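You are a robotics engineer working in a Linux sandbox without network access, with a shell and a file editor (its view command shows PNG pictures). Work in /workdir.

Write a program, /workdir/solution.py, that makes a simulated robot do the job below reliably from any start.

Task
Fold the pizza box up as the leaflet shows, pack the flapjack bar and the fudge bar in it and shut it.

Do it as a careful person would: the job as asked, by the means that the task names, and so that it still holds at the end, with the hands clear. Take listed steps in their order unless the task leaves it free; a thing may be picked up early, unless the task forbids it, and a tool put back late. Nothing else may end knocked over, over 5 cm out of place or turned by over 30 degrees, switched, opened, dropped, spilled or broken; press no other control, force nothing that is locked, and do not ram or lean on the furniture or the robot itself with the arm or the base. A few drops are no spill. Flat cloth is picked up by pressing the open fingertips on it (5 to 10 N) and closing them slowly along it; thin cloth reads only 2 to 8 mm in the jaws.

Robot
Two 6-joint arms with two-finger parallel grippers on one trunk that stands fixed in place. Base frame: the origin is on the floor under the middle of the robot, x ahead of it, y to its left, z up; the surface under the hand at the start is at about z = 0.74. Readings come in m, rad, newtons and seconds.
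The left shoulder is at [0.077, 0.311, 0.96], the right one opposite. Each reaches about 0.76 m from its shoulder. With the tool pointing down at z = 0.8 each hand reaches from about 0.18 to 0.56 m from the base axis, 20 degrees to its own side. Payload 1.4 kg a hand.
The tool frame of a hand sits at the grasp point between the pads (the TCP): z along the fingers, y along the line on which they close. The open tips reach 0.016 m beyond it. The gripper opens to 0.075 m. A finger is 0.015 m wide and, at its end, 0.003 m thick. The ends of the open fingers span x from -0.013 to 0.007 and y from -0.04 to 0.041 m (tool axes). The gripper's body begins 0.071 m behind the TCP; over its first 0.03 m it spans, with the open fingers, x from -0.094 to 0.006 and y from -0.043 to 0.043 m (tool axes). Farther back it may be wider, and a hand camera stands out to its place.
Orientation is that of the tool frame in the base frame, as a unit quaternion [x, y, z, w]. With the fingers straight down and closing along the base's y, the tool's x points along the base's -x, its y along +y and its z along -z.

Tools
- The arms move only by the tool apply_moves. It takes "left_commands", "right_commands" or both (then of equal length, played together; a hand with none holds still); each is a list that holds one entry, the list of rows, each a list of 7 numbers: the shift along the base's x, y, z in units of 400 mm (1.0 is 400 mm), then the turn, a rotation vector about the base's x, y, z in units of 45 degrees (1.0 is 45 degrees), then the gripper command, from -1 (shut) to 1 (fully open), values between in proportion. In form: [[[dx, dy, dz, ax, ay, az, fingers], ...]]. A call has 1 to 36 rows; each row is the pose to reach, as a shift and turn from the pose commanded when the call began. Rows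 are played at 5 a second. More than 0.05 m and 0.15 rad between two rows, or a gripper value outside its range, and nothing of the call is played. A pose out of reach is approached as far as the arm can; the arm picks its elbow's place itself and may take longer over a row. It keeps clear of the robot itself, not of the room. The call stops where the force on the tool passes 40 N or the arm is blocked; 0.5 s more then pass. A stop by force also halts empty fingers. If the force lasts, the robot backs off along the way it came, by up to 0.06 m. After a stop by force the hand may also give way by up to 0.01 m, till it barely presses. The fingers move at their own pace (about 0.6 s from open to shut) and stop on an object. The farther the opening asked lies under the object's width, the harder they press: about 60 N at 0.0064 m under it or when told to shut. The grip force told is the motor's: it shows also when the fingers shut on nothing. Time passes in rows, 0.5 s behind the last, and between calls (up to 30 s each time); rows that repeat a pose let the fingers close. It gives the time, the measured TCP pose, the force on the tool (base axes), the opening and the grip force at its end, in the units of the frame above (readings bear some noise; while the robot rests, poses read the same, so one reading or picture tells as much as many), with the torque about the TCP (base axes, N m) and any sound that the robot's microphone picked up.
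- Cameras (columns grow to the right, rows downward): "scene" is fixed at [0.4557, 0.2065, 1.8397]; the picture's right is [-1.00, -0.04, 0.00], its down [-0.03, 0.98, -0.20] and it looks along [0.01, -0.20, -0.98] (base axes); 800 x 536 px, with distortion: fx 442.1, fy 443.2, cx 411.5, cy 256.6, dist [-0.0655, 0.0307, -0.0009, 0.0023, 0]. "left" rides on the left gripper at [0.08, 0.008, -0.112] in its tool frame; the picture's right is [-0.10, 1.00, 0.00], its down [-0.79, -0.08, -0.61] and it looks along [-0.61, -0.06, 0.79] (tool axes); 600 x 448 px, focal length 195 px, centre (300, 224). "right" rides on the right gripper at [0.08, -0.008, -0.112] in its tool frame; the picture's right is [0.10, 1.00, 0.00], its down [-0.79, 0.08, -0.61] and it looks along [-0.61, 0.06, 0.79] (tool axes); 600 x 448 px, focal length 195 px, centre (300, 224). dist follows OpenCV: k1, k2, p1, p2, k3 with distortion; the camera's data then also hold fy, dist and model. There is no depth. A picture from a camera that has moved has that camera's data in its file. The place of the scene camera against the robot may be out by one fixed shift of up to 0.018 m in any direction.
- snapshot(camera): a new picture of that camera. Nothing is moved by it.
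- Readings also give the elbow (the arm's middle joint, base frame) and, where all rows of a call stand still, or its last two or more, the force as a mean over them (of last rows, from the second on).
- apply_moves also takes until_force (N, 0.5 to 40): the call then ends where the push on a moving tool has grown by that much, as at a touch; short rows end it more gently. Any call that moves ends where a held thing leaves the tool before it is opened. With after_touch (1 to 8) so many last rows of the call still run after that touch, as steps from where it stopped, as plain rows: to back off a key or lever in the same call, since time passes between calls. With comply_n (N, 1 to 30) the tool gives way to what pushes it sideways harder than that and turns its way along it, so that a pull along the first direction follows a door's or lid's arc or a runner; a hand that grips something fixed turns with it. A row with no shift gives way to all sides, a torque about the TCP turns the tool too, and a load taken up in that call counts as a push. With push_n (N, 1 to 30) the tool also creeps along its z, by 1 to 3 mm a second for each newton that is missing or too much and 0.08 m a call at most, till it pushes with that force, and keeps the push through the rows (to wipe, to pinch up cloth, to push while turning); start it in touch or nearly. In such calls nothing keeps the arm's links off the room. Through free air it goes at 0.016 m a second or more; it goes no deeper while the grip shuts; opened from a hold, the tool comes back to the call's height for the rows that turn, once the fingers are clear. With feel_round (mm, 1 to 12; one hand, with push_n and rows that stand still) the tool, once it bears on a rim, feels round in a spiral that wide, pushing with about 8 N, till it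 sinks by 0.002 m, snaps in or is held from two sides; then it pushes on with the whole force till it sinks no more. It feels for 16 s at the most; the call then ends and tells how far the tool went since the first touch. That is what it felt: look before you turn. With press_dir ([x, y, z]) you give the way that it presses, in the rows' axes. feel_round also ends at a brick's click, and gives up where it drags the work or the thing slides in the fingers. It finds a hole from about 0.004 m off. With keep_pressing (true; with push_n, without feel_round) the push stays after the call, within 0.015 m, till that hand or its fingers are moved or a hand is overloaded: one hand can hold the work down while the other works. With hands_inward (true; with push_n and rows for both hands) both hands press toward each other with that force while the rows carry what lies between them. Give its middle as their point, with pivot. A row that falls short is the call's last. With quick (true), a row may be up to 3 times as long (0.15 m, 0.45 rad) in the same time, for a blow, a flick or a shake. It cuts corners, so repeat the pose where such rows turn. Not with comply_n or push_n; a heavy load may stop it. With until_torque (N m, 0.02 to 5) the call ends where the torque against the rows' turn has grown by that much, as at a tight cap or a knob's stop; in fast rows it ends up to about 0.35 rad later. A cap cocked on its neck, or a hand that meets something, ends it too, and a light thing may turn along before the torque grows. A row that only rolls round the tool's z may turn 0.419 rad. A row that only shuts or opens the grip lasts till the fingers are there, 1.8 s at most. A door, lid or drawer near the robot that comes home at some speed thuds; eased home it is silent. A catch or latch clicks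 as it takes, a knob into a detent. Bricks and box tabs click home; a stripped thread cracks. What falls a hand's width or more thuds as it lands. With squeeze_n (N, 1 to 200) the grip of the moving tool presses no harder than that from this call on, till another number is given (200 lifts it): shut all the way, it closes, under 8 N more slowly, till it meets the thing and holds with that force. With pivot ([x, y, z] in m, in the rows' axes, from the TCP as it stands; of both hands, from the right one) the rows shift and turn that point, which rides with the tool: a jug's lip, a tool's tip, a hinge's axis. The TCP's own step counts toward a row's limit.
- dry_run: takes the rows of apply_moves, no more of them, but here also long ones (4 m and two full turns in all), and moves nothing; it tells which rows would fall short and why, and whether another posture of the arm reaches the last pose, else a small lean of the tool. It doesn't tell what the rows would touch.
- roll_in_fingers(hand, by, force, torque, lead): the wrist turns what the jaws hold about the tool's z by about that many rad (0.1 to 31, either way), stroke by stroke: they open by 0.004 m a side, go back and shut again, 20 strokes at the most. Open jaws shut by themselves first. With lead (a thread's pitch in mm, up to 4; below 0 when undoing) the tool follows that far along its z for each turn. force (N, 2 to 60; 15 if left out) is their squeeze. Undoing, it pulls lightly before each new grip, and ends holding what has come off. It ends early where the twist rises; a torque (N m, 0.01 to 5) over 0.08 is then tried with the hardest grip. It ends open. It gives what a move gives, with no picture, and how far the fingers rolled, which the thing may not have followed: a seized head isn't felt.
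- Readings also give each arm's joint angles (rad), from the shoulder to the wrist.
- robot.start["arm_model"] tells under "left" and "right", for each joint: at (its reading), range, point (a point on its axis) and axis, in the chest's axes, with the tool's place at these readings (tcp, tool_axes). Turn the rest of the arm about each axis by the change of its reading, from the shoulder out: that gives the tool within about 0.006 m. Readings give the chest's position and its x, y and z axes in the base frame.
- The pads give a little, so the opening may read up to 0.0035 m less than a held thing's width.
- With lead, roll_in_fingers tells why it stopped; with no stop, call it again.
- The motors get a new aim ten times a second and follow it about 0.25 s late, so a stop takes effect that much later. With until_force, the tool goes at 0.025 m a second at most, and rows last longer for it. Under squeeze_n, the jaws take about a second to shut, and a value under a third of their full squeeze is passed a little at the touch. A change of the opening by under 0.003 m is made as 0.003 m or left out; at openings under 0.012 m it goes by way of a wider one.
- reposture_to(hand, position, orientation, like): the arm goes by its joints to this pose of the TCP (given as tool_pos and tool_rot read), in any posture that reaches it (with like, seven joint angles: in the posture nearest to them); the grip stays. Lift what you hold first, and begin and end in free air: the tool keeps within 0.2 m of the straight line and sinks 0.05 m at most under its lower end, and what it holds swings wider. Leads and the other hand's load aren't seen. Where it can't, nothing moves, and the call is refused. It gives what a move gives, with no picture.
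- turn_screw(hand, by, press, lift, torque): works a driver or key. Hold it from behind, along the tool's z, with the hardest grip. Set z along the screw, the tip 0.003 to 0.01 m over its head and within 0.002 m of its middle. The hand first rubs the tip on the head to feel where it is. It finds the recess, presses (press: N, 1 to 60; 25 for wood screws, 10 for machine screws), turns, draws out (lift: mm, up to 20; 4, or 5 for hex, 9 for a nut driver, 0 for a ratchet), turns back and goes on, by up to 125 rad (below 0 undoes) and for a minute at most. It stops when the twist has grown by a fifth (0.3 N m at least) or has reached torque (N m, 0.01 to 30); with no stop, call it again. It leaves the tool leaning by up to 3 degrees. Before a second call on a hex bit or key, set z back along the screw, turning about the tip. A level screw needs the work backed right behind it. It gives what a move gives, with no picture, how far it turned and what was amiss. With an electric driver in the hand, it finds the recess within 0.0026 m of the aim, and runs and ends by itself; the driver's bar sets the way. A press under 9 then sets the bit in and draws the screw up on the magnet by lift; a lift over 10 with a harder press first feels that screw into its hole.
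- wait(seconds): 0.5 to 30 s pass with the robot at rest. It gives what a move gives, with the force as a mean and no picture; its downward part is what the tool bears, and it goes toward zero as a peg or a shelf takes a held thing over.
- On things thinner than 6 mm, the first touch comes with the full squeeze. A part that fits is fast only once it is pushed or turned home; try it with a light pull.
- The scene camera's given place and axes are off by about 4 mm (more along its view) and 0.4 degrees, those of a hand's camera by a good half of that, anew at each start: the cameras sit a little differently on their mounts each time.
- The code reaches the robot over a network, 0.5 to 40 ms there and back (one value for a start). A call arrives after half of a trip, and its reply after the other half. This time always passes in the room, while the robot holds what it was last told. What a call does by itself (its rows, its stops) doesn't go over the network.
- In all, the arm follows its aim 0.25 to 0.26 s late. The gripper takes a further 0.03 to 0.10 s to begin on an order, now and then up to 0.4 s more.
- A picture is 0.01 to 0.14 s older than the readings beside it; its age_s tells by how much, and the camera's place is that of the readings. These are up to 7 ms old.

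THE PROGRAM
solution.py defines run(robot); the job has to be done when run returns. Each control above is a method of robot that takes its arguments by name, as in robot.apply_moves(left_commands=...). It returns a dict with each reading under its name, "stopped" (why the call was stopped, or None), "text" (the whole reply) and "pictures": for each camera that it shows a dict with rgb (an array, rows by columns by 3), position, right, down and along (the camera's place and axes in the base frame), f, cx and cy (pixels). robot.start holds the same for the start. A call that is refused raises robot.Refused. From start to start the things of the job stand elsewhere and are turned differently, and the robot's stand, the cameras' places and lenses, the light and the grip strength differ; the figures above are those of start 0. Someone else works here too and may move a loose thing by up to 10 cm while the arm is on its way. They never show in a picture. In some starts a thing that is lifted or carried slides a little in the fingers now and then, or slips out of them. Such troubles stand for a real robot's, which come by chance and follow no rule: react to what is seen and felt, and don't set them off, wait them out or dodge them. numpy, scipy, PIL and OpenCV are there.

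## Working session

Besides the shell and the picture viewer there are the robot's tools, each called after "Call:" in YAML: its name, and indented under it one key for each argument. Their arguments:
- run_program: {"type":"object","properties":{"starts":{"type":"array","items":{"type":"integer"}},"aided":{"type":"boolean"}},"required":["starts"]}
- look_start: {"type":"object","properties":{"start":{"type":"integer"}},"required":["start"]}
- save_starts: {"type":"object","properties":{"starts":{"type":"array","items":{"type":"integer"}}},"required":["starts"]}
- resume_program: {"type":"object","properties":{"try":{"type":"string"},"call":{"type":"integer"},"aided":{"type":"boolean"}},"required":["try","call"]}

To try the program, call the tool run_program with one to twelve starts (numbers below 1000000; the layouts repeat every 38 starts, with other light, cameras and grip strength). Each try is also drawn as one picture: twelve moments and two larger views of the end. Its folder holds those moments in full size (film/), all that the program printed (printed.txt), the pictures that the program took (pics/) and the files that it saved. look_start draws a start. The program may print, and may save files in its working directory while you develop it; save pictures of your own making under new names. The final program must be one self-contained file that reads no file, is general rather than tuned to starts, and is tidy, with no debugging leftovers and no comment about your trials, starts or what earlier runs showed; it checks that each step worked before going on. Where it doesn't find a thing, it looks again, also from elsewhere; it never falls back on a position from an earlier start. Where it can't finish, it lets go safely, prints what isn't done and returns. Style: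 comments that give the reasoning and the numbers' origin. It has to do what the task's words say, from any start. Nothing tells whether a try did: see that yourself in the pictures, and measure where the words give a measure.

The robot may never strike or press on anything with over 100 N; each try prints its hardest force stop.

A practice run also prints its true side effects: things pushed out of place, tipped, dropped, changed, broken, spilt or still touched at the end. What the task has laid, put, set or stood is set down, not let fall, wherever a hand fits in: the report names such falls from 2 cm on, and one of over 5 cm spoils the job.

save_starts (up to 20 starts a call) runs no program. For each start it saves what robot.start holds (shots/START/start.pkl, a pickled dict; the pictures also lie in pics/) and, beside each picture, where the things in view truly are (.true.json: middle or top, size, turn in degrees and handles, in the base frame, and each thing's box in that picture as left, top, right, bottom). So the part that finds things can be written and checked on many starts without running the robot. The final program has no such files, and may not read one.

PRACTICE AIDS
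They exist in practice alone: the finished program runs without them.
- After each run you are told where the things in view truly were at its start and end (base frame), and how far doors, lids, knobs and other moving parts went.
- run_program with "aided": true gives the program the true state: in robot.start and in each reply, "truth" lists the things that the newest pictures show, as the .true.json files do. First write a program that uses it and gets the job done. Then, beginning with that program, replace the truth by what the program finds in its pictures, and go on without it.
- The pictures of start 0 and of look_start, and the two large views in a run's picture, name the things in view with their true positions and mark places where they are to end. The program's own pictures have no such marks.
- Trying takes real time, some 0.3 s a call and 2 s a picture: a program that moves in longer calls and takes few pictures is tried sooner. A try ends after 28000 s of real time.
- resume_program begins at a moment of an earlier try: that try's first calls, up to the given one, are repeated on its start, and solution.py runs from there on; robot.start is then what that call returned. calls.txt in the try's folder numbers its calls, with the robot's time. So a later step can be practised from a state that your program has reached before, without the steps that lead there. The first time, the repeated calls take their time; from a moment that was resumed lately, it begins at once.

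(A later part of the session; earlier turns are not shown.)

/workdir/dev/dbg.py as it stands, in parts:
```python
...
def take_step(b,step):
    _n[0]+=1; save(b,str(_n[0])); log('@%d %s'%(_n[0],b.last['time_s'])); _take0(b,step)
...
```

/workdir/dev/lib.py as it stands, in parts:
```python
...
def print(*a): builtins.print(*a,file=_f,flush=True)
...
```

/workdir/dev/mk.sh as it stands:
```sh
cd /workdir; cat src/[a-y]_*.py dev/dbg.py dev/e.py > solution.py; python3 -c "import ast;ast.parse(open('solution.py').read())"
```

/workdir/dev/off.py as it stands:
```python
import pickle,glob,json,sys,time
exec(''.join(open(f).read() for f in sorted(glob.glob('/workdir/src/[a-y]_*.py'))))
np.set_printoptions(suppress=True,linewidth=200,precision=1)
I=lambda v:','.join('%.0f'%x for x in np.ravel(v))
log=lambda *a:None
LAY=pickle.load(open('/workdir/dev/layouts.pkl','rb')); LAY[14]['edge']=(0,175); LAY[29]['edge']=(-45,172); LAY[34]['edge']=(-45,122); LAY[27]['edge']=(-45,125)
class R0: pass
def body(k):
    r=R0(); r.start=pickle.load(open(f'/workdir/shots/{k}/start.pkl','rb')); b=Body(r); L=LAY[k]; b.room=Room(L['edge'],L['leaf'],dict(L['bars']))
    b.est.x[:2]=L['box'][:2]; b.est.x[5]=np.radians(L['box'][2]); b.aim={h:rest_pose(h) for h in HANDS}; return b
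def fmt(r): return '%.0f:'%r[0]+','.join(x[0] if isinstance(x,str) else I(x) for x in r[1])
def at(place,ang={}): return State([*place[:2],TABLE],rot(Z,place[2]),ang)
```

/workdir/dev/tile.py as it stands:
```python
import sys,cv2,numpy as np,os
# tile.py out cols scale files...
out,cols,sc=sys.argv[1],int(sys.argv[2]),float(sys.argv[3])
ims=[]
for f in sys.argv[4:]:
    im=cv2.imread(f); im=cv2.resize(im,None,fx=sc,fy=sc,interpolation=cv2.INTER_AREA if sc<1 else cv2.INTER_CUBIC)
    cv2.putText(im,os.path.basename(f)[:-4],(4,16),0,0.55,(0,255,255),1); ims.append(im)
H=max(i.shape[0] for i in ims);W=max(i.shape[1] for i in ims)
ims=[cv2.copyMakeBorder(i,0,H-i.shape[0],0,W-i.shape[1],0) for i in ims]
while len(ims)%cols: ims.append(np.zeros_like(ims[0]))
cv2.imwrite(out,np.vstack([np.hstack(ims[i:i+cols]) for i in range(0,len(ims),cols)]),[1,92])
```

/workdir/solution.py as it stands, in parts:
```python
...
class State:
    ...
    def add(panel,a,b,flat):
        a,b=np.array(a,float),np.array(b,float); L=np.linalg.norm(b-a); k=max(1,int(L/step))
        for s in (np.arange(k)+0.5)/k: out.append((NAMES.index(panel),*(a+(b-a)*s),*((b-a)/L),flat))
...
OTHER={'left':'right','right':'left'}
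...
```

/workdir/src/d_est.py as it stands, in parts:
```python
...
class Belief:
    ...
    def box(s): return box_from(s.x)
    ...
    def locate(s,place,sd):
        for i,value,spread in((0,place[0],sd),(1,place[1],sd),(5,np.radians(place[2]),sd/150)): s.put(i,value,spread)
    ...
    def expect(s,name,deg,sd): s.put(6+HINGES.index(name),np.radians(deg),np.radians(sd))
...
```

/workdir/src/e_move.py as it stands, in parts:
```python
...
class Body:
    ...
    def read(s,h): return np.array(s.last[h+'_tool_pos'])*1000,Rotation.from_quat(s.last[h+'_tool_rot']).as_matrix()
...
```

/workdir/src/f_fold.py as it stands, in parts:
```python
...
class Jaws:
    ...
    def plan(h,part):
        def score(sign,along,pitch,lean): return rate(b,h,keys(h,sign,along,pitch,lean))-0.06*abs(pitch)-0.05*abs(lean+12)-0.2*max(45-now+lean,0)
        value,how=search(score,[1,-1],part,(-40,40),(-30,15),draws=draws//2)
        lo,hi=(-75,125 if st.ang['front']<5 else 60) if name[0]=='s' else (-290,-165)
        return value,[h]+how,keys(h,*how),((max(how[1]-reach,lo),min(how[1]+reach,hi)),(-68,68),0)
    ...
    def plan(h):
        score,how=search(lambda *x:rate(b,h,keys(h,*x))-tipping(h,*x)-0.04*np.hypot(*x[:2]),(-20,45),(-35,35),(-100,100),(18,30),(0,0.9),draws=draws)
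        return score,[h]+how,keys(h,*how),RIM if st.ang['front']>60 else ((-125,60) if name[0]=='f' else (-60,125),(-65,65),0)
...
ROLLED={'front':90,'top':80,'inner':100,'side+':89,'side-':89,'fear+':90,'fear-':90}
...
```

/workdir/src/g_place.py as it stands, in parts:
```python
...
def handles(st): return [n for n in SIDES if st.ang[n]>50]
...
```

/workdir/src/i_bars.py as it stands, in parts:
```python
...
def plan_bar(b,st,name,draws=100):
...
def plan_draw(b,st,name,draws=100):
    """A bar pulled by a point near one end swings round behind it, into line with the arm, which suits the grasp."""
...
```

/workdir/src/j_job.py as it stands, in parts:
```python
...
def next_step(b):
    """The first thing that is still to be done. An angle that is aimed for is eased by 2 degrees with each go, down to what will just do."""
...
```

```bash
cd /workdir; cat >> src/g_place.py <<'E'
def unease(u,middle,spread):
    """Ranks places by how far the box's point `u` along its length, and its heading, are from the middle of a region where the planners find most room."""
    def rank(places):
        a=np.radians(places[:,2]); return (((places+u*np.c_[np.cos(a),np.sin(a),0*a]-middle)/spread)**2).sum(1)
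    return rank
FOR_TRAY,FOR_WINGS,FOR_LID=unease(0,(415,-70,75),(45,110,40)),unease(-240,(365,-150,55),(40,70,28)),unease(0,(430,-50,90),(80,120,15))
E
cat > dev/dry.py <<'E'
exec(open('/workdir/dev/off.py').read())
# the whole job by the planners alone
out=[]
def setb(b,ang):
    for n,a in ang.items(): b.est.expect(n,a,0.1)
def shift_box(b,goal):
    st=b.est.box(); out.append('SHIFT%s[%.0f]'%(I(goal),(plan_shift if handles(st) else plan_slide)(b,st,goal)[0])); b.est.locate(goal,1); b.holding={}
def fold_flap(b,name,how,least,most): setb(b,{'top':13,'inner':19} if name=='inner' else {name:least+8}); b.holding={}
def hold(b,plan): b.holding={OTHER[plan[1][0]]:plan[2]}
def scoop(b,name,plan,*a): setb(b,{name:90}); hold(b,plan); name[0]=='s' and setb(b,{'fear'+name[-1]:-20,'bear'+name[-1]:-20})
def fold_ear(b,name,plan,*a): setb(b,{name:90 if name[0]=='b' else 82}); hold(b,plan)
def roll_over(b,plan): setb(b,ROLLED); b.locked=True; b.holding={}
def raise_lid(b,plan,goal): setb(b,{'back':22}); b.holding={}
def pack_bar(b,n):
    r=plan_bar(b,b.est.box(),n); out.append('%.0f'%r[0]+('/draw%.0f'%plan_draw(b,b.est.box(),n)[0] if r[0]<0.5 else '')); b.packed[n]=np.array(r[1][1]); del b.room.bars[n]
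def shut_lid(b,plan): setb(b,{'back':90,'lid':90,'flap':90})
def told(b,step,plan):
    w=step.name.split(); out.append(w[0][:2]+w[-1][0]+w[-1][-1]+('%.0f'%plan[0] if plan[0]>=step.good else '(%.0f!)'%plan[0]))
for k in map(int,sys.argv[1:]):
    b=body(k); out.clear(); t=time.process_time()
    try:
        while (s:=next_step(b)): take_step(b,s)
    except Stuck as e: out.append('STUCK')
    print(k,*out,'%.0fs'%(time.process_time()-t),flush=True)
E
time python3 dev/dry.py 26 0 6
```

```text
26 pis-13 SHIFT425,-95,75[4] pis+9 crs+15 crs-14 tub+8 tub-12 tuf+14 tuf-9 piir-4 roft(7!) SHIFT515,25,52[4] piw+13 piw-13 crw+13 crw-15 pifp7 rabk7 pafk0 7 pafe0 5 shld9 42s
0 pis-13 pis+12 crs+15 crs-13 tub+8 tub-10 tuf+12 tuf-8 piir-3 SHIFT410,-170,52[4] roft11 SHIFT560,-65,30[4] piw+13 piw-13 crw+15 crw-14 pifp9 rabk6 pafk0 5 pafe0 4 SHIFT440,10,82[4] shld10 45s
6 SHIFT470,-185,119[14] pis+6 SHIFT425,-155,90[4] pis-13 crs+15 crs-11 tub+12 tub-12 tuf+13 tuf-12 piir-3 SHIFT455,-170,68[4] roft10 SHIFT530,-5,45[4] piw+13 piw-13 crw+14 crw-14 pifp7 rabk7 pafk0 5 pafe0 -0/draw5 SHIFT455,-35,90[4] shld13 53s
real	3m26.571s
user	2m19.709s
sys	0m0.047s
```

```bash
cd /workdir; pkill -f maps.py; echo > dev/e.py; sh dev/mk.sh; python3 -m pyflakes solution.py 2>&1 | head; cat > dev/undef.py <<'E'
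import ast,builtins,sys,symtable
src=open(sys.argv[1]).read(); top=symtable.symtable(src,'x','exec'); have={s.get_name() for s in top.get_symbols() if s.is_assigned() or s.is_imported() or s.is_namespace()}|set(dir(builtins)); used=set()
def walk(t):
    for s in t.get_symbols():
        if s.is_referenced() and (s.is_global() or t is top):
            used.add(s.get_name())
            if s.get_name() not in have: print('undefined',s.get_name(),'in',t.get_name())
    for c in t.get_children(): walk(c)
walk(top); print('unused',sorted(have-used-set(dir(builtins))))
E
python3 dev/undef.py solution.py
```

```text
python3.13: No module named pyflakes
unused ['I1', 'box_state', 'finger', 'os', 'resume', 'run']
```

Call:
run_program:
  starts: [26,0]
  aided: true

```text
start 26: the program ran to its end; ended at 362 s after 163 calls; force stops 0; side effects: none; picture: runs/063_start26/film.png
truly, at the start (base frame, m): pizza box middle [0.404, -0.175, 0.741], turned 175.0 degrees; flapjack bar middle [0.431, 0.183, 0.748], turned 121.0 degrees; pizza box inside top [0.404, -0.176, 0.743], turned 175.0 degrees; fudge bar middle [0.575, 0.191, 0.748], turned 79.0 degrees; pizza box right side middle [0.292, -0.164, 0.741], turned to -0.0 degrees (shut 90.0, open 0.0); pizza box right front ear middle [0.303, -0.047, 0.741], turned to -0.0 degrees (shut 90.0, open 0.0); pizza box right back ear middle [0.281, -0.281, 0.741], turned to 0.0 degrees (shut 90.0, open 0.0); pizza box front wall middle [0.416, -0.057, 0.741], turned to -0.0 degrees (shut 90.0, open 0.0); pizza box wall top middle [0.419, -0.027, 0.741], turned to -0.0 degrees (shut 90.0, open 0.0); pizza box back wall middle [0.393, -0.292, 0.741], turned to -0.0 degrees (shut 90.0, open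 0.0); pizza box inner wall middle [0.421, 0.002, 0.741], turned to -0.0 degrees (shut 90.0, open 0.0); pizza box left side middle [0.517, -0.185, 0.741], turned to 0.0 degrees (shut 90.0, open 0.0); pizza box left front ear middle [0.528, -0.068, 0.741], turned to -0.0 degrees (shut 90.0, open 0.0); pizza box right lid wing middle [0.28, -0.399, 0.741], turned to 0.0 degrees (shut 90.0, open 0.0); pizza box left back ear middle [0.506, -0.302, 0.741], turned to 0.0 degrees (shut 90.0, open 0.0); pizza box lid middle [0.382, -0.405, 0.741], turned to 0.0 degrees (shut 90.0, open 0.0)
truly, at the end (base frame, m): pizza box middle [0.496, -0.144, 0.742], turned -167.0 degrees; flapjack bar middle [0.431, 0.183, 0.748], turned 121.0 degrees; pizza box inside top [0.496, -0.146, 0.743], turned -167.0 degrees; fudge bar middle [0.575, 0.191, 0.748], turned 79.0 degrees; pizza box right back ear middle [0.422, -0.282, 0.762], turned to 0.0 degrees (shut 90.0, open 0.0); pizza box right lid wing middle [0.449, -0.396, 0.742], turned to 0.0 degrees (shut 90.0, open 0.0); pizza box right side middle [0.395, -0.168, 0.762], turned to 50.8 degrees (shut 90.0, open 0.0); pizza box back wall middle [0.523, -0.26, 0.742], turned to -0.2 degrees (shut 90.0, open 0.0); pizza box lid middle [0.548, -0.37, 0.741], turned to 0.1 degrees (shut 90.0, open 0.0); pizza box lid flap middle [0.573, -0.475, 0.742], turned to 0.0 degrees (shut 90.0, open 0.0); pizza box right front ear middle [0.369, -0.053, 0.762], turned to 0.2 degrees (shut 90.0, open 0.0); pizza box left back ear middle [0.611, -0.238, 0.768], turned to -0.0 degrees (shut 90.0, open 0.0)
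truly, parts that move: pizza box right side turns from 90 (shut) to 0 (open) degrees: -0 at the start, -0 to 96 on the way, 50.8 at the end; pizza box right front ear turns from 90 (shut) to 0 (open) degrees: -0 at the start, -0 to 0.3 on the way, 0.2 at the end; pizza box right back ear turns from 90 (shut) to 0 (open) degrees: 0 at the start, 0 to 0 on the way, 0 at the end; pizza box front wall turns from 90 (shut) to 0 (open) degrees: -0 at the start, -0 to 1.6 on the way, 0 at the end; pizza box wall top turns from 90 (shut) to 0 (open) degrees: -0 at the start, -0 to 0.4 on the way, 0.4 at the end; pizza box back wall turns from 90 (shut) to 0 (open) degrees: -0 at the start, -2 to -0 on the way, -0.2 at the end; pizza box inner wall turns from 90 (shut) to 0 (open) degrees: -0 at the start, -0 to -0 on the way, -0 at the end; pizza box left side turns from 90 (shut) to 0 (open) degrees: 0 at the start, 0 to 138.8 on the way, 80.6 at the end
Not done: crease side+, and what follows it.

start 0: the program ran to its end; ended at 1398 s after 649 calls; force stops 2, the hardest at 40 N; side effects: none; picture: runs/063_start0/film.png
truly, at the start (base frame, m): pizza box middle [0.442, -0.146, 0.741], turned 143.0 degrees; flapjack bar middle [0.533, 0.101, 0.748], turned 121.0 degrees; pizza box inside top [0.441, -0.148, 0.743], turned 143.0 degrees; fudge bar middle [0.609, 0.224, 0.748], turned 173.0 degrees; pizza box right side middle [0.352, -0.077, 0.741], turned to 0.0 degrees (shut 90.0, open 0.0); pizza box right back ear middle [0.281, -0.171, 0.741], turned to 0.0 degrees (shut 90.0, open 0.0); pizza box back wall middle [0.37, -0.24, 0.741], turned to -0.0 degrees (shut 90.0, open 0.0); pizza box right front ear middle [0.424, 0.016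, 0.741], turned to -0.0 degrees (shut 90.0, open 0.0); pizza box right lid wing middle [0.218, -0.27, 0.741], turned to 0.0 degrees (shut 90.0, open 0.0); pizza box lid middle [0.301, -0.33, 0.741], turned to 0.0 degrees (shut 90.0, open 0.0); pizza box front wall middle [0.514, -0.052, 0.741], turned to -0.0 degrees (shut 90.0, open 0.0); pizza box wall top middle [0.532, -0.029, 0.741], turned to -0.0 degrees (shut 90.0, open 0.0); pizza box left back ear middle [0.46, -0.308, 0.741], turned to 0.0 degrees (shut 90.0, open 0.0); pizza box left side middle [0.532, -0.215, 0.741], turned to 0.0 degrees (shut 90.0, open 0.0); pizza box inner wall middle [0.55, -0.005, 0.741], turned to -0.0 degrees (shut 90.0, open 0.0); pizza box left lid wing middle [0.381, -0.395, 0.741], turned to 0.0 degrees (shut 90.0, open 0.0)
truly, at the end (base frame, m): pizza box middle [0.485, -0.106, 0.741], turned 150.0 degrees; flapjack bar middle [0.501, -0.078, 0.751], turned 149.0 degrees; pizza box inside top [0.484, -0.108, 0.743], turned 150.0 degrees; fudge bar middle [0.462, -0.134, 0.751], turned 150.0 degrees; pizza box lid middle [0.435, -0.19, 0.866], turned to 54.6 degrees (shut 90.0, open 0.0); pizza box lid flap middle [0.456, -0.156, 0.966], turned to 22.5 degrees (shut 90.0, open 0.0); pizza box right lid wing middle [0.375, -0.131, 0.864], turned to 90.2 degrees (shut 90.0, open 0.0); pizza box left lid wing middle [0.518, -0.214, 0.864], turned to 87.2 degrees (shut 90.0, open 0.0); pizza box back wall middle [0.43, -0.199, 0.763], turned to 52.9 degrees (shut 90.0, open 0.0); pizza box right back ear middle [0.393, -0.152, 0.767], turned to 94.2 degrees (shut 90.0, open 0.0); pizza box left back ear middle [0.49, -0.212, 0.769], turned to 88.7 degrees (shut 90.0, open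 0.0); leaflet middle [0.588, -0.426, 0.873], turned -139.0 degrees; pizza box right side middle [0.411, -0.063, 0.768], turned to 91.4 degrees (shut 90.0, open 0.0); pizza box left side middle [0.56, -0.15, 0.768], turned to 89.0 degrees (shut 90.0, open 0.0)
truly, parts that move: pizza box right side turns from 90 (shut) to 0 (open) degrees: 0 at the start, 0 to 149 on the way, 91.4 at the end; pizza box right back ear turns from 90 (shut) to 0 (open) degrees: 0 at the start, -35.9 to 172 on the way, 94.2 at the end; pizza box back wall turns from 90 (shut) to 0 (open) degrees: -0 at the start, -0.3 to 90.8 on the way, 52.9 at the end; pizza box right front ear turns from 90 (shut) to 0 (open) degrees: -0 at the start, -36 to 151.2 on the way, 89.6 at the end; pizza box right lid wing turns from 90 (shut) to 0 (open) degrees: 0 at the start, 0 to 153.2 on the way, 90.2 at the end; pizza box lid turns from 90 (shut) to 0 (open) degrees: 0 at the start, -5.1 to 87.4 on the way, 54.6 at the end; pizza box front wall turns from 90 (shut) to 0 (open) degrees: -0 at the start, -1 to 90.6 on the way, 89.7 at the end; pizza box wall top turns from 90 (shut) to 0 (open) degrees: -0 at the start, -0 to 83.5 on the way, 74.4 at the end
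Not done: shut the lid, and what follows it.
```

```bash
cd /workdir; cut -c1-150 runs/063_start26/out.txt | head -90
```

```text
survey 1 blan 0.84 412,-184,85 leaf 1.83 698,-164,4 flap 0.54 436,176,120 fudg 0.53 584,184,78
  v1s none 0.87/250 B404,-175,85 
  v2l none 0.85/268  
  v3l none 0.83/214  
  v4r none 0.87/274  
  v5r none 0.74/202  
edge 0,282
@1 34.9
#pinch side- 13:r,-1,0,0  t35 cpu5
  v6r  0.73/184  
    catch r 0,-74,-3 e 0,-2,-3 F -1,0,16 w60/7 | 
    d8 50,40,58 r 1,-74,-10 e 2,5,-6 F -2,3,20 w40/0 | side-=12
  v7r  0.72/153  
    d16 70,46,59 r 4,-73,-9 e 4,-2,-4 F -1,4,21 w49/12 | side-=57 B399,-174,85
  v8r  0.72/214 side-=28 
    d21 145,46,15 r 3,-82,5 e 3,-16,9 F -4,-1,20 w42/11 | side-=85 B393,-173,86
  v9r  0.77/250 side-=48 B387,-173,87 
    d32 145,46,21 r 3,-57,-7 e 3,-3,-3 F 0,0,16 w13/4 | side-=138 fear-=-8 bear-=-8
  v10r  0.59/223 side-=81 fear-=-0 bear-=-0 
@2 96.4
pinch side+ only -1
  places 5 best 9
shift 388,-177,87 -> 440,-110,75 4:s,r,-1,-1,-23,0 side- 1
  v11r  0.76/162  
    grasp r -1,-89,37 e 0,2,0 F 0,2,0 w3/13 | 
    there r 51,-134,37 e 0,2,0 F -1,-1,3 w3/13 | side-=83 B439,-108,76
  v12r  0.94/185 side-=81 
@3 110.4
#pinch side+ 9:r,1,25,-28  t110 cpu10
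  v13r  0.81/177  
    catch r 19,78,-6 e -6,7,-5 F -6,4,27 w68/13 | 
    d16 50,35,64 r 19,69,-6 e -6,-2,-3 F 0,0,16 w48/0 | 
  v14r  0.84/180  
    catch r 21,74,-4 e -3,3,-3 F -6,4,26 w67/14 | 
    d15 50,37,63 r 21,65,-7 e -4,-6,-4 F 1,2,19 w45/0 | side+=3 B434,-106,76
  v15r  0.89/188  
    catch r 18,81,-6 e -6,9,-6 F -7,3,28 w67/6 | 
    d15 50,32,63 r 18,68,-7 e -7,-4,-4 F 1,-1,19 w44/0 | side+=6
  v16r  0.85/188  
    catch r 22,72,-3 e -2,1,-2 F -4,4,26 w66/15 | 
    d14 63,46,60 r 20,74,-4 e -4,1,0 F 1,1,19 w53/0 | side+=55
  v17r  0.83/150 side+=24 
@4 151.6
#crease side+ 13:r,1,22,0,-21 hold 120,-53,0,10,-13,100 t152 cpu12
  v18l  0.86/193  
    hold l 126,-46,-4 e 6,6,-7 F 1,7,21 w0/41 | 
  v19r  0.73/158  
    at85 r 9,100,37 e -12,9,-3 F -6,5,0 w34/2 | front=2 back=-2 side+=60 B445,-116,80 TILT2
    at130 r 11,81,29 e -11,17,-5 F -3,6,2 w34/2 | front=-0 back=-0 side+=77
    held r 8,77,-3 e -21,31,-27 F 0,9,14 w34/2 | side+=74
  v20r  0.72/263 side+=40 B451,-120,82 ERR bear+:-20~12
  v21r  0.87/381  
@5 187.5
#crease side+ 12:r,1,-34,0,-13 hold 76,-14,0,23,-23,3 t188 cpu14
  v22l  0.81/353  
    hold l 81,-10,-2 e 4,3,-4 F 1,-1,21 w0/40 | 
  v23r  0.80/319  
    at85 r -38,98,39 e -3,7,-1 F -2,5,0 w34/1 | side+=71
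    at130 r -42,79,29 e -8,15,-4 F -3,8,1 w34/2 | side+=84 B459,-123,86
    held r -45,78,-3 e -16,33,-27 F 0,7,11 w34/2 | side+=82
  v24r  0.77/342 side+=46 
  v25r  0.87/368  
@6 227.1
#crease side+ 11:r,1,-44,0,-12 hold 66,-40,0,26,-19,-16 t227 cpu17
  v26l  0.89/368  
    hold l 71,-35,-2 e 5,4,-5 F 4,5,21 w0/40 | 
  v27r  0.79/312  
    at85 r -48,98,40 e -4,6,0 F -3,6,1 w34/1 | side+=73
    at130 r -52,81,30 e -8,17,-4 F -2,6,2 w34/2 | side+=85 B465,-128,89
    held r -51,80,-2 e -12,35,-27 F -2,9,10 w34/1 | 
  v28r  0.77/342 side+=47 
  v29r  0.75/277  
@7 259.7
#crease side+ 11:r,1,-44,0,-12 hold 66,-40,0,26,-19,-16 t260 cpu19
  v30r  0.67/329  
    at85 r -47,98,40 e -3,6,0 F -1,6,0 w34/0 | side+=74 B471,-132,92
    at130 r -50,84,29 e -6,20,-4 F -3,9,3 w35/2 | side+=84
    held r -47,82,-2 e -7,39,-27 F 1,9,11 w34/0 | 
  v31r  0.73/343 side+=48 B478,-136,96 
  v32r  0.70/248  
@8 282.8
#crease side+ 11:r,1,-34,0,-12 hold 76,-54,0,30,-9,-10 t283 cpu22
  v33l  0.91/367  
    hold l 81,-48,-2 e 5,5,-4 F 4,4,22 w0/41 | 
  v34r  0.74/311  
    at85 r -38,99,40 e -4,8,0 F -2,5,1 w34/1 | side+=73
    at130 r -41,82,30 e -7,18,-4 F -2,7,2 w34/1 | side+=84 B485,-139,98
    held r -34,82,-3 e -5,38,-27 F -1,10,12 w34/0 | side+=82
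  v35r  0.78/309 side+=48 B491,-143,102 
@9 314.1
```

```bash
cd /workdir; grep -v '^    \|^@' runs/063_start0/out.txt | cut -c1-150 | head -190
```

```text
survey 1 blan 0.96 436,-152,52 leaf 1.69 523,-356,-50 flap 0.59 532,100,122 fudg 0.69 608,224,174
  v1s none 0.91/303 B442,-146,53 
  v2l none 0.93/312  
  v3l none 0.83/207  
  v4r none 0.90/294  
  v5r none 0.91/237  
edge -45,178
#pinch side- 13:r,-1,1,0  t29 cpu5
  v6r  0.95/217  
  v7r  0.90/223  
  v8r  0.95/208  
  v9r  0.94/206  
  v10r  0.96/192  
  v11r  0.93/185  
  v12r  0.99/197  
  v13r  0.94/188  
#pinch side- 13:r,-1,-5,0  t88 cpu8
  v14r  0.96/155  
  v15r  1.04/205  
  v16r  0.89/177  
  v17r  1.01/206  
  v18r  0.98/203  
  v19r  0.92/153  
  v20r  0.96/203  
#pinch side- 13:r,-1,-5,0  t143 cpu10
  v21r  0.87/149  
  v22r  0.99/159  
  v23r  0.88/159  
  v24r  0.98/151 side-=26 
  v25r  0.95/269 side-=45 
   !! row 33 (right hand): the held thing left the tool|o 
  v26r  0.77/162 side-=78 fear-=-1 bear-=-1 
#pinch side+ 12:r,1,-2,-13  t210 cpu12
  v27r  0.88/188  
  v28r  0.89/157  
  v29r  0.91/260 side+=31 
#crease side+ 15:l,-1,32,0,-16 hold -75,-50,0,-2,4,34 t234 cpu14
  v30r  0.86/368  
  v31l  0.81/243  
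  v32l  0.76/249 side+=43 
  v33l  0.78/293  
#crease side+ 10:l,-1,32,0,-12 hold -1,-50,0,11,16,20 t267 cpu16
  v34r  0.88/277  
  v35l  0.85/288  
  v36l  0.83/279 side+=48 
  v37l  0.91/314  
#crease side+ 10:r,1,-34,0,-13 hold 76,0,0,26,-30,22 t305 cpu19
  v38l  0.72/221  
  v39r  0.90/339  
  v40r  0.90/372 side+=48 
  v41r  0.89/363  
#crease side+ 10:r,1,-34,0,-13 hold 76,0,0,26,-30,22 t342 cpu21
  v42r  0.93/365  
  v43r  0.69/355 side+=85 fear+=-15 bear+=-15 
#crease side- 14:r,-1,-11,-2,-1 hold 99,21,0,12,-17,94 t363 cpu22
  v44l  0.75/193  
  v45r  0.74/212  
  v46r  0.71/242 side-=86 fear-=-9 bear-=-10 
  v47r  0.93/189  
#turn bear+ 9:r,-12,7,-92,27,0 hold 99,21,0,12,-17,94 t396 cpu24
  v48r  0.87/252  
  v49r  0.91/309 bear+=91 
  v50r  0.92/379  
#turn bear- 11:r,32,7,6,28,0 hold 99,21,0,12,-17,94 t424 cpu26
  v51r  0.87/275  
  v52r  0.89/362 bear-=89 
#turn fear+ 13:l,7,-11,70,23,0 hold -57,-3,0,2,10,60 t442 cpu28
  v53r  0.95/345  
   !! row 2 (right hand):  limit at 40 N (the readings ar 
  v54l  0.94/215  
  v55l  0.85/174 fear+=83 
  v56l  0.80/287  
turn fear- only 7
  places 6 best 11
shift 439,-148,59 -> 365,-140,68 4:s,r,1,0,-1,0 side+ 1
  v57r  0.83/315  
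  v58r  0.83/308  
#turn fear- 9:l,42,3,67,23,0 hold -125,-1,0,2,4,-56 t505 cpu41
  v59r  0.88/351  
  v60l  0.77/90  
  v61l  0.82/130 fear-=84 
#pinch inner -0:r,1,11,-16  t532 cpu42
  v62r  0.79/220  
  v63r  0.59/184 B376,-144,67 
  v64r  0.62/209 B376,-149,67 
  v65r  0.74/217 B376,-150,67 
  v66r  0.61/185 top=8 inner=5 B372,-159,68 
#pinch inner 1:r,1,5,-21  t578 cpu44
  v67r  0.72/207  
  v68r  0.68/193 top=7 inner=25 B370,-165,68 
#true side+ 15:l,-1,39,0,-12 hold -48,-26,0,1,6,21 t591 cpu45
  v69r  0.94/313  
  v70l  0.80/179  
  v71l  0.85/204 side+=86 ERR side+:94~7
  v72l  0.85/221  
#true side- 15:r,-1,-24,0,-12 hold 30,32,0,12,-7,-62 t624 cpu47
  v73l  0.87/236  
  v74r  0.66/167  
  v75r  0.78/186 side-=87 
roll the front only -13
  places 3 best 10
shift 368,-168,66 -> 395,-140,52 4:s,r,-1,1,0,0 side- 1
  v76r  0.82/210  
  v77r  0.84/228  
#roll the front 11:l,1,42,-14,-27 hold -38,20,0,12,6,-42 t673 cpu58
  v78r  0.88/329  
  v79l  0.75/305  
press 9 86,-61,52,5,29,30
  v80r  0.72/95 top=59 inner=120 ERR top:80~2 inner:100~2
   !!  ['heard: click, click']
   !!  ['left OOR: row 3 (row 3: the arm would meet the other arm; short by 0.01 m and 0.0 rad)']
  v81l  0.66/223 top=83 inner=96 
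pinch wing+ only -15
  places 1 best 13
shift 396,-138,53 -> 470,-35,60 4:s,l,-1,-1,-1,0 side+ 1
  v82l FAIL 0.01/26 top=75 inner=104 back=16 B264,-165,11 TILT16 ERR B132,27,42 back:0~0
STUCK the box is not as expected
refind 0.43 272,-148,18
  v83r none 0.68/269 back=2 B272,-148,20 
  v84r none 0.92/215  
pinch wing+ only -66
  places 1 best 13
shift 270,-146,19 -> 560,-80,30 4:s,r,-1,-11,-2,0 side- 0.7
  v85r  0.64/164  
  v86r  0.74/194  ERR fear-:84~5
shift 477,-99,27 -> 560,-80,30 4:s,r,1,2,-22,0 side+ 1
  v87r  0.62/169  
  v88r  0.85/231  ERR side+:95~1
#pinch wing+ 13:r,1,-252,-2  t802 cpu69
  v89r  0.86/254  ERR side+:95~1
  v90r  0.82/254  ERR side+:95~1
  v91r  0.83/258 back=0 ERR side+:95~2
  v92r  0.87/263  ERR side+:95~2
  v93r  0.85/230 wing+=22 B560,-75,31 ERR side+:96~3
#pinch wing- 13:r,-1,-231,0  t842 cpu71
  v94r  0.79/187  
  v95r  0.81/195  
  v96r  0.85/199  ERR wing-:6~5
  v97r  1.04/191  
  v98r  0.82/186  
  v99r  1.05/161  
  v100r  0.83/223 wing-=27 B564,-77,29 
#true bear+ 8:r,31,-8,-85,28,1 hold 89,52,52,36,-6,48 t897 cpu77
  v101l  0.74/217  
  v102r  0.66/236 TILT3 
  v103r  0.70/255 bear+=100 TILT4 ERR bear+:86~2
#true bear+ 8:r,28,-14,-83,27,1 hold 89,55,52,38,-5,31 t929 cpu82
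  v104l  0.69/167  ERR bear+:86~2
  v105r  0.90/330  
STUCK the box has moved
#pinch wing+ 13:r,1,-251,0  t949 cpu84
  v106r  0.86/220  
  v107r  0.89/257 wing+=78 
#crease wing+ 15:l,1,-237,0,-12 hold -223,-45,0,2,11,-5 t975 cpu86
  v108r  0.88/254  
  v109l  0.65/211  
  v110l  0.70/221 wing+=90 
#crease wing- 14:r,-1,-275,-1,-18 hold -286,24,0,23,-5,-50 t1001 cpu89
  v111l  0.91/132  
  v112r  0.87/230  
   !!  ['right OOR: row 2 (row 2: the arm would meet the other arm; short by 0.003 m and 0.0 rad)']
   !!  ['right OOR: row 1 (row 1: the arm would meet the other arm; short by 0.006 m and 0.0 rad)']
  v113r  0.80/217 wing-=62 
#crease wing- 14:r,-1,-235,0,-12 hold -286,24,0,23,-5,-50 t1038 cpu91
  v114r  0.83/204  
  v115r  0.67/171 wing-=87 
pinch flap only -12
  places 6 best 8
shift 541,-89,33 -> 470,-125,60 4:s,r,1,-2,-17,0 side+ 1
  v116r  0.86/240  
  v117r  0.79/238  ERR top:62~3 side+:97~1
#true bear- 9:r,21,19,100,18,1 hold 89,3,52,23,-6,52 t1078 cpu101
  v118l  0.72/231  ERR side+:97~1
  v119r  0.89/306  ERR side+:96~0
  v120r  0.80/251 bear-=99 
#pinch flap 9:r,-1,18,-8  t1114 cpu102
  v121r  0.89/263  
   !!  ["right OOR: row 7 (row 7: the arm would meet the robot's body; short by 0.01 m and 0.035 rad)"]
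  v122r  0.88/303 B471,-126,60 
  v123r  0.87/272  
  v124r  0.91/280 flap=26 B477,-116,59 
#raise the back 10:r,w,1,111,-25,-2 hold 89,5,52,22,5,61 t1150 cpu106
  v125l  0.75/242  
  v126r  0.83/329  
   !! row 6 (left hand):  limit at 40 N (the readings are 
  v127r  0.96/294 lid=-2 wing-=87 
#pack the flapjack 0  t1189 cpu107
5:l,32,0,90,0,-1,0,-29,-5
   !!  ["left OOR: row 6 (row 6: the arm can't take that pose from this posture; short by 0.006 m and 0.0 rad)"]
bar 0.64 532,96,122 532,100,122 true 533,101,748,121,0
```

```bash
cd /workdir; sed -n '8,62p' runs/063_start0/out.txt | grep -v '^  v.*[0-9]  $' | cut -c1-130; grep -A8 '^#crease' runs/063_start0/out.txt | grep -v '^  v\|^@\|^--' | cut -c1-130; sed -n '/^#raise/,$p' runs/063_start0/out.txt | cut -c1-140
```

```text
@1 28.9
#pinch side- 13:r,-1,1,0  t29 cpu5
    catch r -1,-75,-1 e -2,-4,0 F 4,-3,17 w66/10 | 
    d14 50,37,62 r -2,-68,-6 e -3,5,-3 F 1,1,20 w43/0 | 
    catch r -2,-72,-1 e -3,0,-1 F -1,1,17 w64/11 | 
    d12 50,39,61 r -3,-67,-6 e -4,8,-2 F 1,1,20 w43/0 | 
    catch r -3,-76,-1 e -4,-5,-1 F -1,2,16 w62/7 | side-=2
    d10 50,36,59 r -2,-71,-6 e -3,6,-3 F 2,0,19 w40/0 | side-=5
    catch r -3,-70,-1 e -4,2,0 F 4,-3,17 w68/8 | 
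    d16 65,46,61 r -4,-64,-9 e -5,7,-4 F -3,4,25 w41/0 | 
@2 87.7
#pinch side- 13:r,-1,-5,0  t88 cpu8
    catch r -5,-72,0 e 0,-1,0 F 5,-4,17 w67/7 | 
    d15 63,46,61 r -5,-67,-9 e 0,4,-5 F 0,3,21 w40/0 | side-=6
    catch r -6,-71,0 e 0,0,0 F 2,-3,17 w65/9 | 
    d13 62,46,59 r -6,-68,-9 e -1,6,-5 F -2,3,22 w39/0 | 
    catch r -6,-72,0 e -1,0,0 F 3,-1,17 w64/7 | 
    d12 62,46,59 r -7,-69,-8 e -1,5,-4 F 0,3,23 w40/0 | 
    catch r -7,-71,0 e -2,0,0 F 2,-2,17 w63/8 | side-=8
    d11 62,46,58 r -8,-69,-8 e -2,6,-4 F 1,4,22 w39/0 | 
@3 143.2
#pinch side- 13:r,-1,-5,0  t143 cpu10
    catch r -6,-73,0 e -1,-2,0 F 5,-3,17 w67/6 | 
    d15 65,46,60 r -5,-70,-8 e 0,2,-4 F -1,2,22 w41/0 | side-=12
    d16 70,45,59 r -4,-73,-4 e 2,-3,0 F 1,-3,20 w49/13 | side-=54 B438,-141,54
  v24r  0.98/151 side-=26 
    d20 145,46,14 r -6,-83,8 e -1,-16,13 F -1,-2,25 w44/7 | side-=78 B431,-137,55
  v25r  0.95/269 side-=45 
   !! row 33 (right hand): the held thing left the tool|o 
    d30 145,46,20 r -6,-60,-6 e -1,-3,-1 F -4,0,25 w10/0 | side-=136 fear-=-3 bear-=-3 B426,-133,55
  v26r  0.77/162 side-=78 fear-=-1 bear-=-1 
@4 210.3
#pinch side+ 12:r,1,-2,-13  t210 cpu12
    catch r -5,77,-5 e -3,6,-4 F -2,2,31 w57/16 | 
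    d5 50,42,56 r -1,80,-7 e 1,-2,-3 F 3,-2,21 w36/0 | side+=12
#crease side+ 15:l,-1,32,0,-16 hold -75,-50,0,-2,4,34 t234 cpu14
    hold r -76,-45,1 e 2,8,-2 F 1,2,19 w0/46 | 
    at85 l 33,110,37 e 1,19,-3 F 0,8,0 w34/2 | side+=59
    at130 l 35,89,24 e 3,25,-10 F 1,11,2 w34/2 | side+=80
    held l 33,88,-2 e 3,44,-26 F 1,13,20 w34/3 | side+=78
#crease side+ 10:l,-1,32,0,-12 hold -1,-50,0,11,16,20 t267 cpu16
    hold r -3,-45,0 e 0,11,-3 F -1,5,19 w0/46 | 
    at85 l 34,101,39 e 2,9,-1 F 1,8,0 w34/1 | side+=73
    at130 l 36,89,26 e 3,25,-7 F 1,11,3 w34/2 | side+=85
    held l 35,89,0 e 5,46,-25 F -2,12,19 w33/0 | 
#crease side+ 10:r,1,-34,0,-13 hold 76,0,0,26,-30,22 t305 cpu19
    hold l 78,5,1 e 4,4,-2 F 1,3,21 w0/46 | 
    at85 r -35,95,36 e -1,4,-4 F -2,3,-4 w34/1 | side+=77
    at130 r -42,75,32 e -8,11,-2 F -4,6,1 w34/2 | side+=84 B438,-144,59
    held r -52,66,-1 e -21,22,-25 F 0,8,10 w35/3 | 
#crease side+ 10:r,1,-34,0,-13 hold 76,0,0,26,-30,22 t342 cpu21
    at85 r -32,93,38 e 2,2,-2 F -1,3,-1 w34/2 | side+=79
    at130 r -33,73,36 e 1,9,3 F -2,6,3 w34/2 | side+=109
    held r -37,57,17 e 0,13,-8 F 0,6,17 w34/1 | side+=149 fear+=-36 bear+=-36
#crease side- 14:r,-1,-11,-2,-1 hold 99,21,0,12,-17,94 t363 cpu22
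    hold l 102,26,0 e 5,5,-3 F 0,4,21 w0/46 | 
    at130 r -12,-68,24 e -1,-4,-9 F 5,-8,2 w34/2 | side-=128
    held r -14,-56,11 e -3,0,-13 F -2,-8,23 w35/4 | side-=148 fear-=-26 bear-=-26
#crease wing+ 15:l,1,-237,0,-12 hold -223,-45,0,2,11,-5 t975 cpu86
    hold r -229,-45,0 e -7,-2,-2 F 0,0,19 w0/44 | 
    at130 l -239,68,31 e -2,3,4 F -1,9,3 w35/1 | wing+=117
    held l -238,55,17 e -3,4,2 F -1,6,5 w35/0 | wing+=153
#crease wing- 14:r,-1,-275,-1,-18 hold -286,24,0,23,-5,-50 t1001 cpu89
    hold l -286,30,0 e 0,9,-2 F 1,8,21 w0/46 | 
    at85 r -275,-92,26 e 0,-6,-6 F -2,-5,-1 w34/2 | wing-=69
    at130 r -275,-81,28 e 1,-16,0 F 2,-9,1 w34/2 | wing-=90
   !!  ['right OOR: row 2 (row 2: the arm would meet the other arm; short by 0.003 m and 0.0 rad)']
   !!  ['right OOR: row 1 (row 1: the arm would meet the other arm; short by 0.006 m and 0.0 rad)']
    held r -275,-73,26 e 1,-31,14 F 1,-7,1 w34/2 | wing-=108
#crease wing- 14:r,-1,-235,0,-12 hold -286,24,0,23,-5,-50 t1038 cpu91
    at85 r -236,-86,30 e -1,0,-3 F 2,-5,-1 w34/1 | wing-=80
    at130 r -235,-68,27 e 0,-3,0 F 2,-5,1 w34/2 | wing-=116
    held r -235,-56,16 e -2,-6,-1 F 0,-3,4 w34/1 | wing-=149
pinch flap only -12
  places 6 best 8
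#raise the back 10:r,w,1,111,-25,-2 hold 89,5,52,22,5,61 t1150 cpu106
  v125l  0.75/242  
    hold l 91,9,54 e 5,7,-1 F 0,7,17 w4/0 | 
  v126r  0.83/329  
    grasp r -254,-83,27 e 1,-1,1 F 0,0,1 w2/28 | 
    20 r -246,-83,82 e -6,-1,-1 F 0,0,-3 w2/28 | back=3 lid=-5 TILT9
   !! row 6 (left hand):  limit at 40 N (the readings are 
    40 r -217,-81,125 e -14,1,-5 F -2,-2,-1 w2/28 | back=5 lid=-1 B486,-102,60 TILT13
    60 r -175,-83,168 e -22,-1,9 F -10,5,-1 w2/29 | back=16 lid=2 B494,-91,62 TILT16
    80 r -107,-83,178 e -12,-1,7 F -8,4,-1 w2/28 | back=53 TILT6
    back r -189,-81,131 e 4,1,-5 F 4,-6,1 w2/28 | back=40 lid=6 wing-=90 B477,-112,59
  v127r  0.96/294 lid=-2 wing-=87 
@35 1188.9
#pack the flapjack 0  t1189 cpu107
5:l,32,0,90,0,-1,0,-29,-5
   !!  ["left OOR: row 6 (row 6: the arm can't take that pose from this posture; short by 0.006 m and 0.0 rad)"]
bar 0.64 532,96,122 532,100,122 true 533,101,748,121,0
    down l 209,59,16 e 0,-1,2 F 1,0,2 w75/0 | back=17
    grip l 209,61,13 e 0,0,-1 F 0,0,2 w48/8 | 
    over l 33,3,110 e 1,3,-7 F 3,10,-2 w48/8 | 
    set l 31,1,16 e -1,1,2 F 1,1,2 w48/8 | 
bar 0.69 33,-3,89 32,0,90 true 492,-85,751,149,0
@36 1216.4
#pack the fudge 0  t1216 cpu109
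4:l,-36,0,270,180,-1,0,-28,11
bar 0.66 612,220,174 608,224,174 true 609,224,748,173,0
    down l 357,55,18 e 0,-1,1 F 0,-1,2 w75/0 | 
    grip l 358,55,16 e 1,0,0 F 0,-1,0 w49/6 | 
   !! row 8 (left hand): the held thing left the tool|ose 
bar 0.73 347,64,-65 -36,0,270 true 601,220,748,174,0
@37 1230.5
#pack the fudge 0  t1230 cpu111
4:l,-36,0,270,0,1,4,-31,-7
bar 0.67 604,216,174 600,216,-6 true 601,220,748,174,0
    down l 351,56,17 e 0,-1,1 F -1,3,2 w75/0 | 
    grip l 352,56,14 e 1,-1,-1 F 1,-3,-1 w48/7 | 
    over l -37,-2,113 e -1,3,-5 F -1,-5,0 w48/7 | 
    set l -36,-2,18 e 0,2,3 F 0,-1,4 w48/7 | 
bar 0.60 -36,1,89 -36,0,270 true 454,-140,751,150,0
@38 1252.3
#shut the lid 12:r,-1,0,-3,-43 hold 89,38,52,21,-4,0 t1252 cpu114
  v128l  0.71/375  
    hold l 90,42,56 e 2,6,1 F 1,1,17 w2/1 | 
  v129r  0.67/394  
    under r -300,0,4 e 3,0,-3 F -3,-4,-4 w0/47 | flap=30
    40 r -244,-1,111 e 5,-1,1 F 0,1,-2 w0/46 | back=39 lid=4 flap=28
    70 r -155,0,171 e 3,0,-2 F -1,0,-3 w0/46 | back=64 lid=9
    115 r -60,1,126 e 0,0,-2 F -1,-2,2 w0/46 | back=91 lid=23
    138 r -36,1,110 e -3,0,1 F -7,4,4 w0/46 | lid=44 flap=21
    159 r -10,-1,81 e 7,-1,-2 F -3,4,2 w0/46 | lid=70 flap=19 B481,-106,60
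tuck 13:1,0,-29
  v130l  0.74/124  ERR flap:27~2
    on l 105,2,119 e -1,1,-1 F 0,2,1 w0/46 | 
    0.5 l 89,2,89 e -5,2,-3 F 1,0,2 w0/46 | back=89 lid=79 flap=26
    1 l 49,2,89 e -23,2,3 F 0,-2,1 w0/46 | lid=81 bear+=98 bear-=94
    set l 51,2,89 e -20,1,3 F 0,-2,1 w0/46 | 
    in l 57,2,66 e -33,2,9 F -1,-1,1 w0/46 | back=91 lid=86
    in r -22,3,61 e 3,2,-11 F -1,0,1 w0/46 | 
    deeper r -20,2,58 e 4,1,-7 F -2,1,4 w0/46 | flap=24
    home r -16,-2,55 e 8,-3,-2 F -5,1,13 w0/46 | flap=18
  v131r  0.87/287 back=87 lid=78 flap=22 ERR bear-:99~2 wing+:85~0
@39 1309.5
shut the lid only -4
  places 16 best -1
#shut the lid -4:r,-1,0,-1,-40 hold 89,37,52,17,-8,1 t1310 cpu133
  v132l  0.62/224 back=49 lid=52 bear+=94 bear-=89 ERR back:78~3 lid:75~3 bear+:100~6 bear-:99~5 wing+:83~4
    hold l 90,42,55 e 1,5,0 F 0,2,17 w2/1 | 
  v133r FAIL 0.30/77 back=55 lid=54 ERR back:78~3 lid:75~3 bear+:100~6 bear-:99~5 wing+:83~4
STUCK the box is not as expected
refind 0.33 516,-528,86
  v134r none 0.00/0  ERR B31,-422,26 wing+:83~4
  v135r none 0.00/0 back=53 ERR B31,-422,26 back:78~4 lid:75~4 bear+:100~6 bear-:99~5 wing+:83~4
@40 1380.2
shut the lid only -65
  places 16 best 5
shift 516,-528,86 -> 485,-170,98 -17:s,r,1,-40,-9,7 side+ 1
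STUCK no hand can take the box by a wall
@41 1380.2
#shut the lid -65:r,1,30,25,-39  t1380 cpu158
STUCK there is no room for it
@42 1380.2
#shut the lid -65:r,1,30,25,-39  t1380 cpu158
STUCK there is no room for it
@43 1380.2
#shut the lid -65:r,1,30,25,-39  t1380 cpu158
STUCK there is no room for it
@44 1380.2
#shut the lid -65:r,1,30,25,-39  t1380 cpu159
STUCK there is no room for it
```

```bash
cd /workdir; python3 dev/tile.py view/a.jpg 3 0.8 runs/063_start0/v0{07,08,20,23}_*.jpg runs/063_start0/v0{82,88}_*.jpg; grep -B1 -A7 '^shift 396' runs/063_start0/out.txt
```

```text
  places 1 best 13
shift 396,-138,53 -> 470,-35,60 4:s,l,-1,-1,-1,0 side+ 1
  v82l FAIL 0.01/26 top=75 inner=104 back=16 B264,-165,11 TILT16 ERR B132,27,42 back:0~0
STUCK the box is not as expected
refind 0.43 272,-148,18
  v83r none 0.68/269 back=2 B272,-148,20 
  v84r none 0.92/215  
@22 772.4
pinch wing+ only -66
```

View /workdir/view/a.jpg

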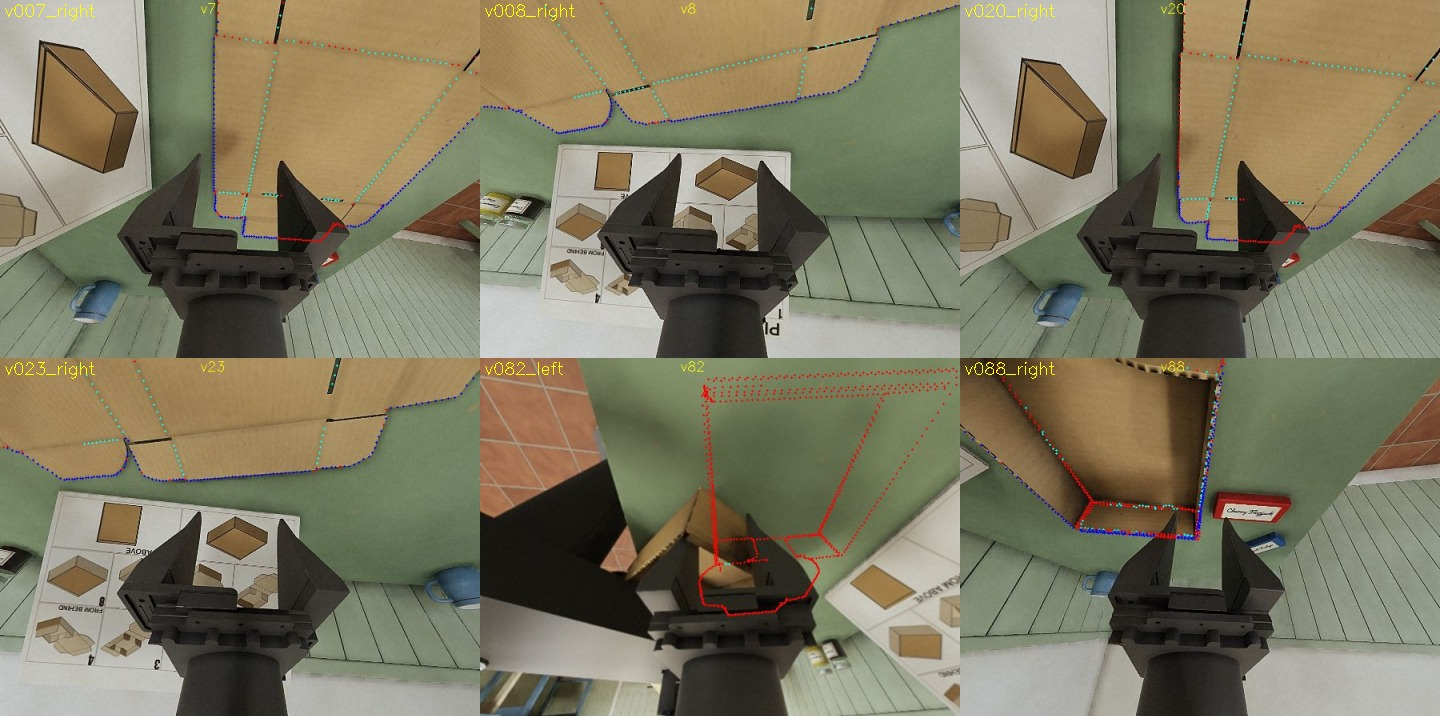

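```bash
cd /workdir; sed -n '/^#roll/,/^  v82l/p' runs/063_start0/out.txt | cut -c1-130; awk '$2>705 && $2<745' runs/063_start0/calls.txt | cut -c1-150; python3 dev/tile.py view/a.jpg 3 0.8 runs/063_start0/v0{80,81}_*.jpg runs/063_start0/v1{30,31,32,33}_*.jpg
```

```text
#roll the front 11:l,1,42,-14,-27 hold -38,20,0,12,6,-42 t673 cpu58
  v78r  0.88/329  
    hold r -46,20,0 e -8,0,-2 F -1,0,21 w0/46 | 
  v79l  0.75/305  
    80 l 157,43,52 e 1,2,-6 F 5,-7,-1 w0/41 | front=12 top=23 inner=43
    115 l 119,42,77 e 2,1,-3 F 5,-6,1 w18/0 | front=42 top=27 inner=49
    148 l 76,42,80 e -1,0,1 F 2,1,2 w60/0 | front=74 side+=83 fear+=87 fear-=86
    180 l 61,42,60 e 2,0,0 F 1,1,4 w57/1 | front=83 top=31 inner=71 fear+=88 fear-=88
    205 l 57,41,41 e -1,0,-4 F 0,2,4 w39/0 | front=88 inner=94
    down l 88,42,32 e -4,0,12 F 4,6,11 w26/14 | top=34 inner=112 side+=85 side-=85
    hard l 95,41,31 e 2,-1,14 F -1,4,5 w8/60 | front=91 top=54 inner=124 side+=87 side-=87 fear+=90 fear-=90
    eased l 90,42,4 e 0,1,-7 F 0,2,5 w10/7 | top=57 inner=121
press 9 86,-61,52,5,29,30
  v80r  0.72/95 top=59 inner=120 ERR top:80~2 inner:100~2
    15 r 85,-63,55 e 0,0,1 F 2,-1,15 w2/0 | top=63 inner=116
   !!  ['heard: click, click']
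    30 r 82,-63,49 e -4,-1,-6 F 4,-1,28 w1/0 | top=81 inner=99 side+=89 side-=89
   !!  ['left OOR: row 3 (row 3: the arm would meet the other arm; short by 0.01 m and 0.0 rad)']
  v81l  0.66/223 top=83 inner=96 
@21 727.7
pinch wing+ only -15
  places 1 best 13
shift 396,-138,53 -> 470,-35,60 4:s,l,-1,-1,-1,0 side+ 1
  v82l FAIL 0.01/26 top=75 inner=104 back=16 B264,-165,11 TILT16 ERR B132,27,42 back:0~0
326 706.0 s apply_moves
327 707.9 s apply_moves
328 709.8 s apply_moves
329 716.5 s apply_moves
330 716.5 s snapshot
331 717.7 s apply_moves
332 718.6 s apply_moves
333 719.6 s apply_moves
334 721.1 s apply_moves
335 722.6 s apply_moves
336 724.7 s wait
337 726.6 s apply_moves
338 727.7 s apply_moves
339 727.8 s snapshot
340 733.4 s apply_moves
341 737.9 s apply_moves
342 738.7 s reposture_to
343 738.7 s snapshot
```

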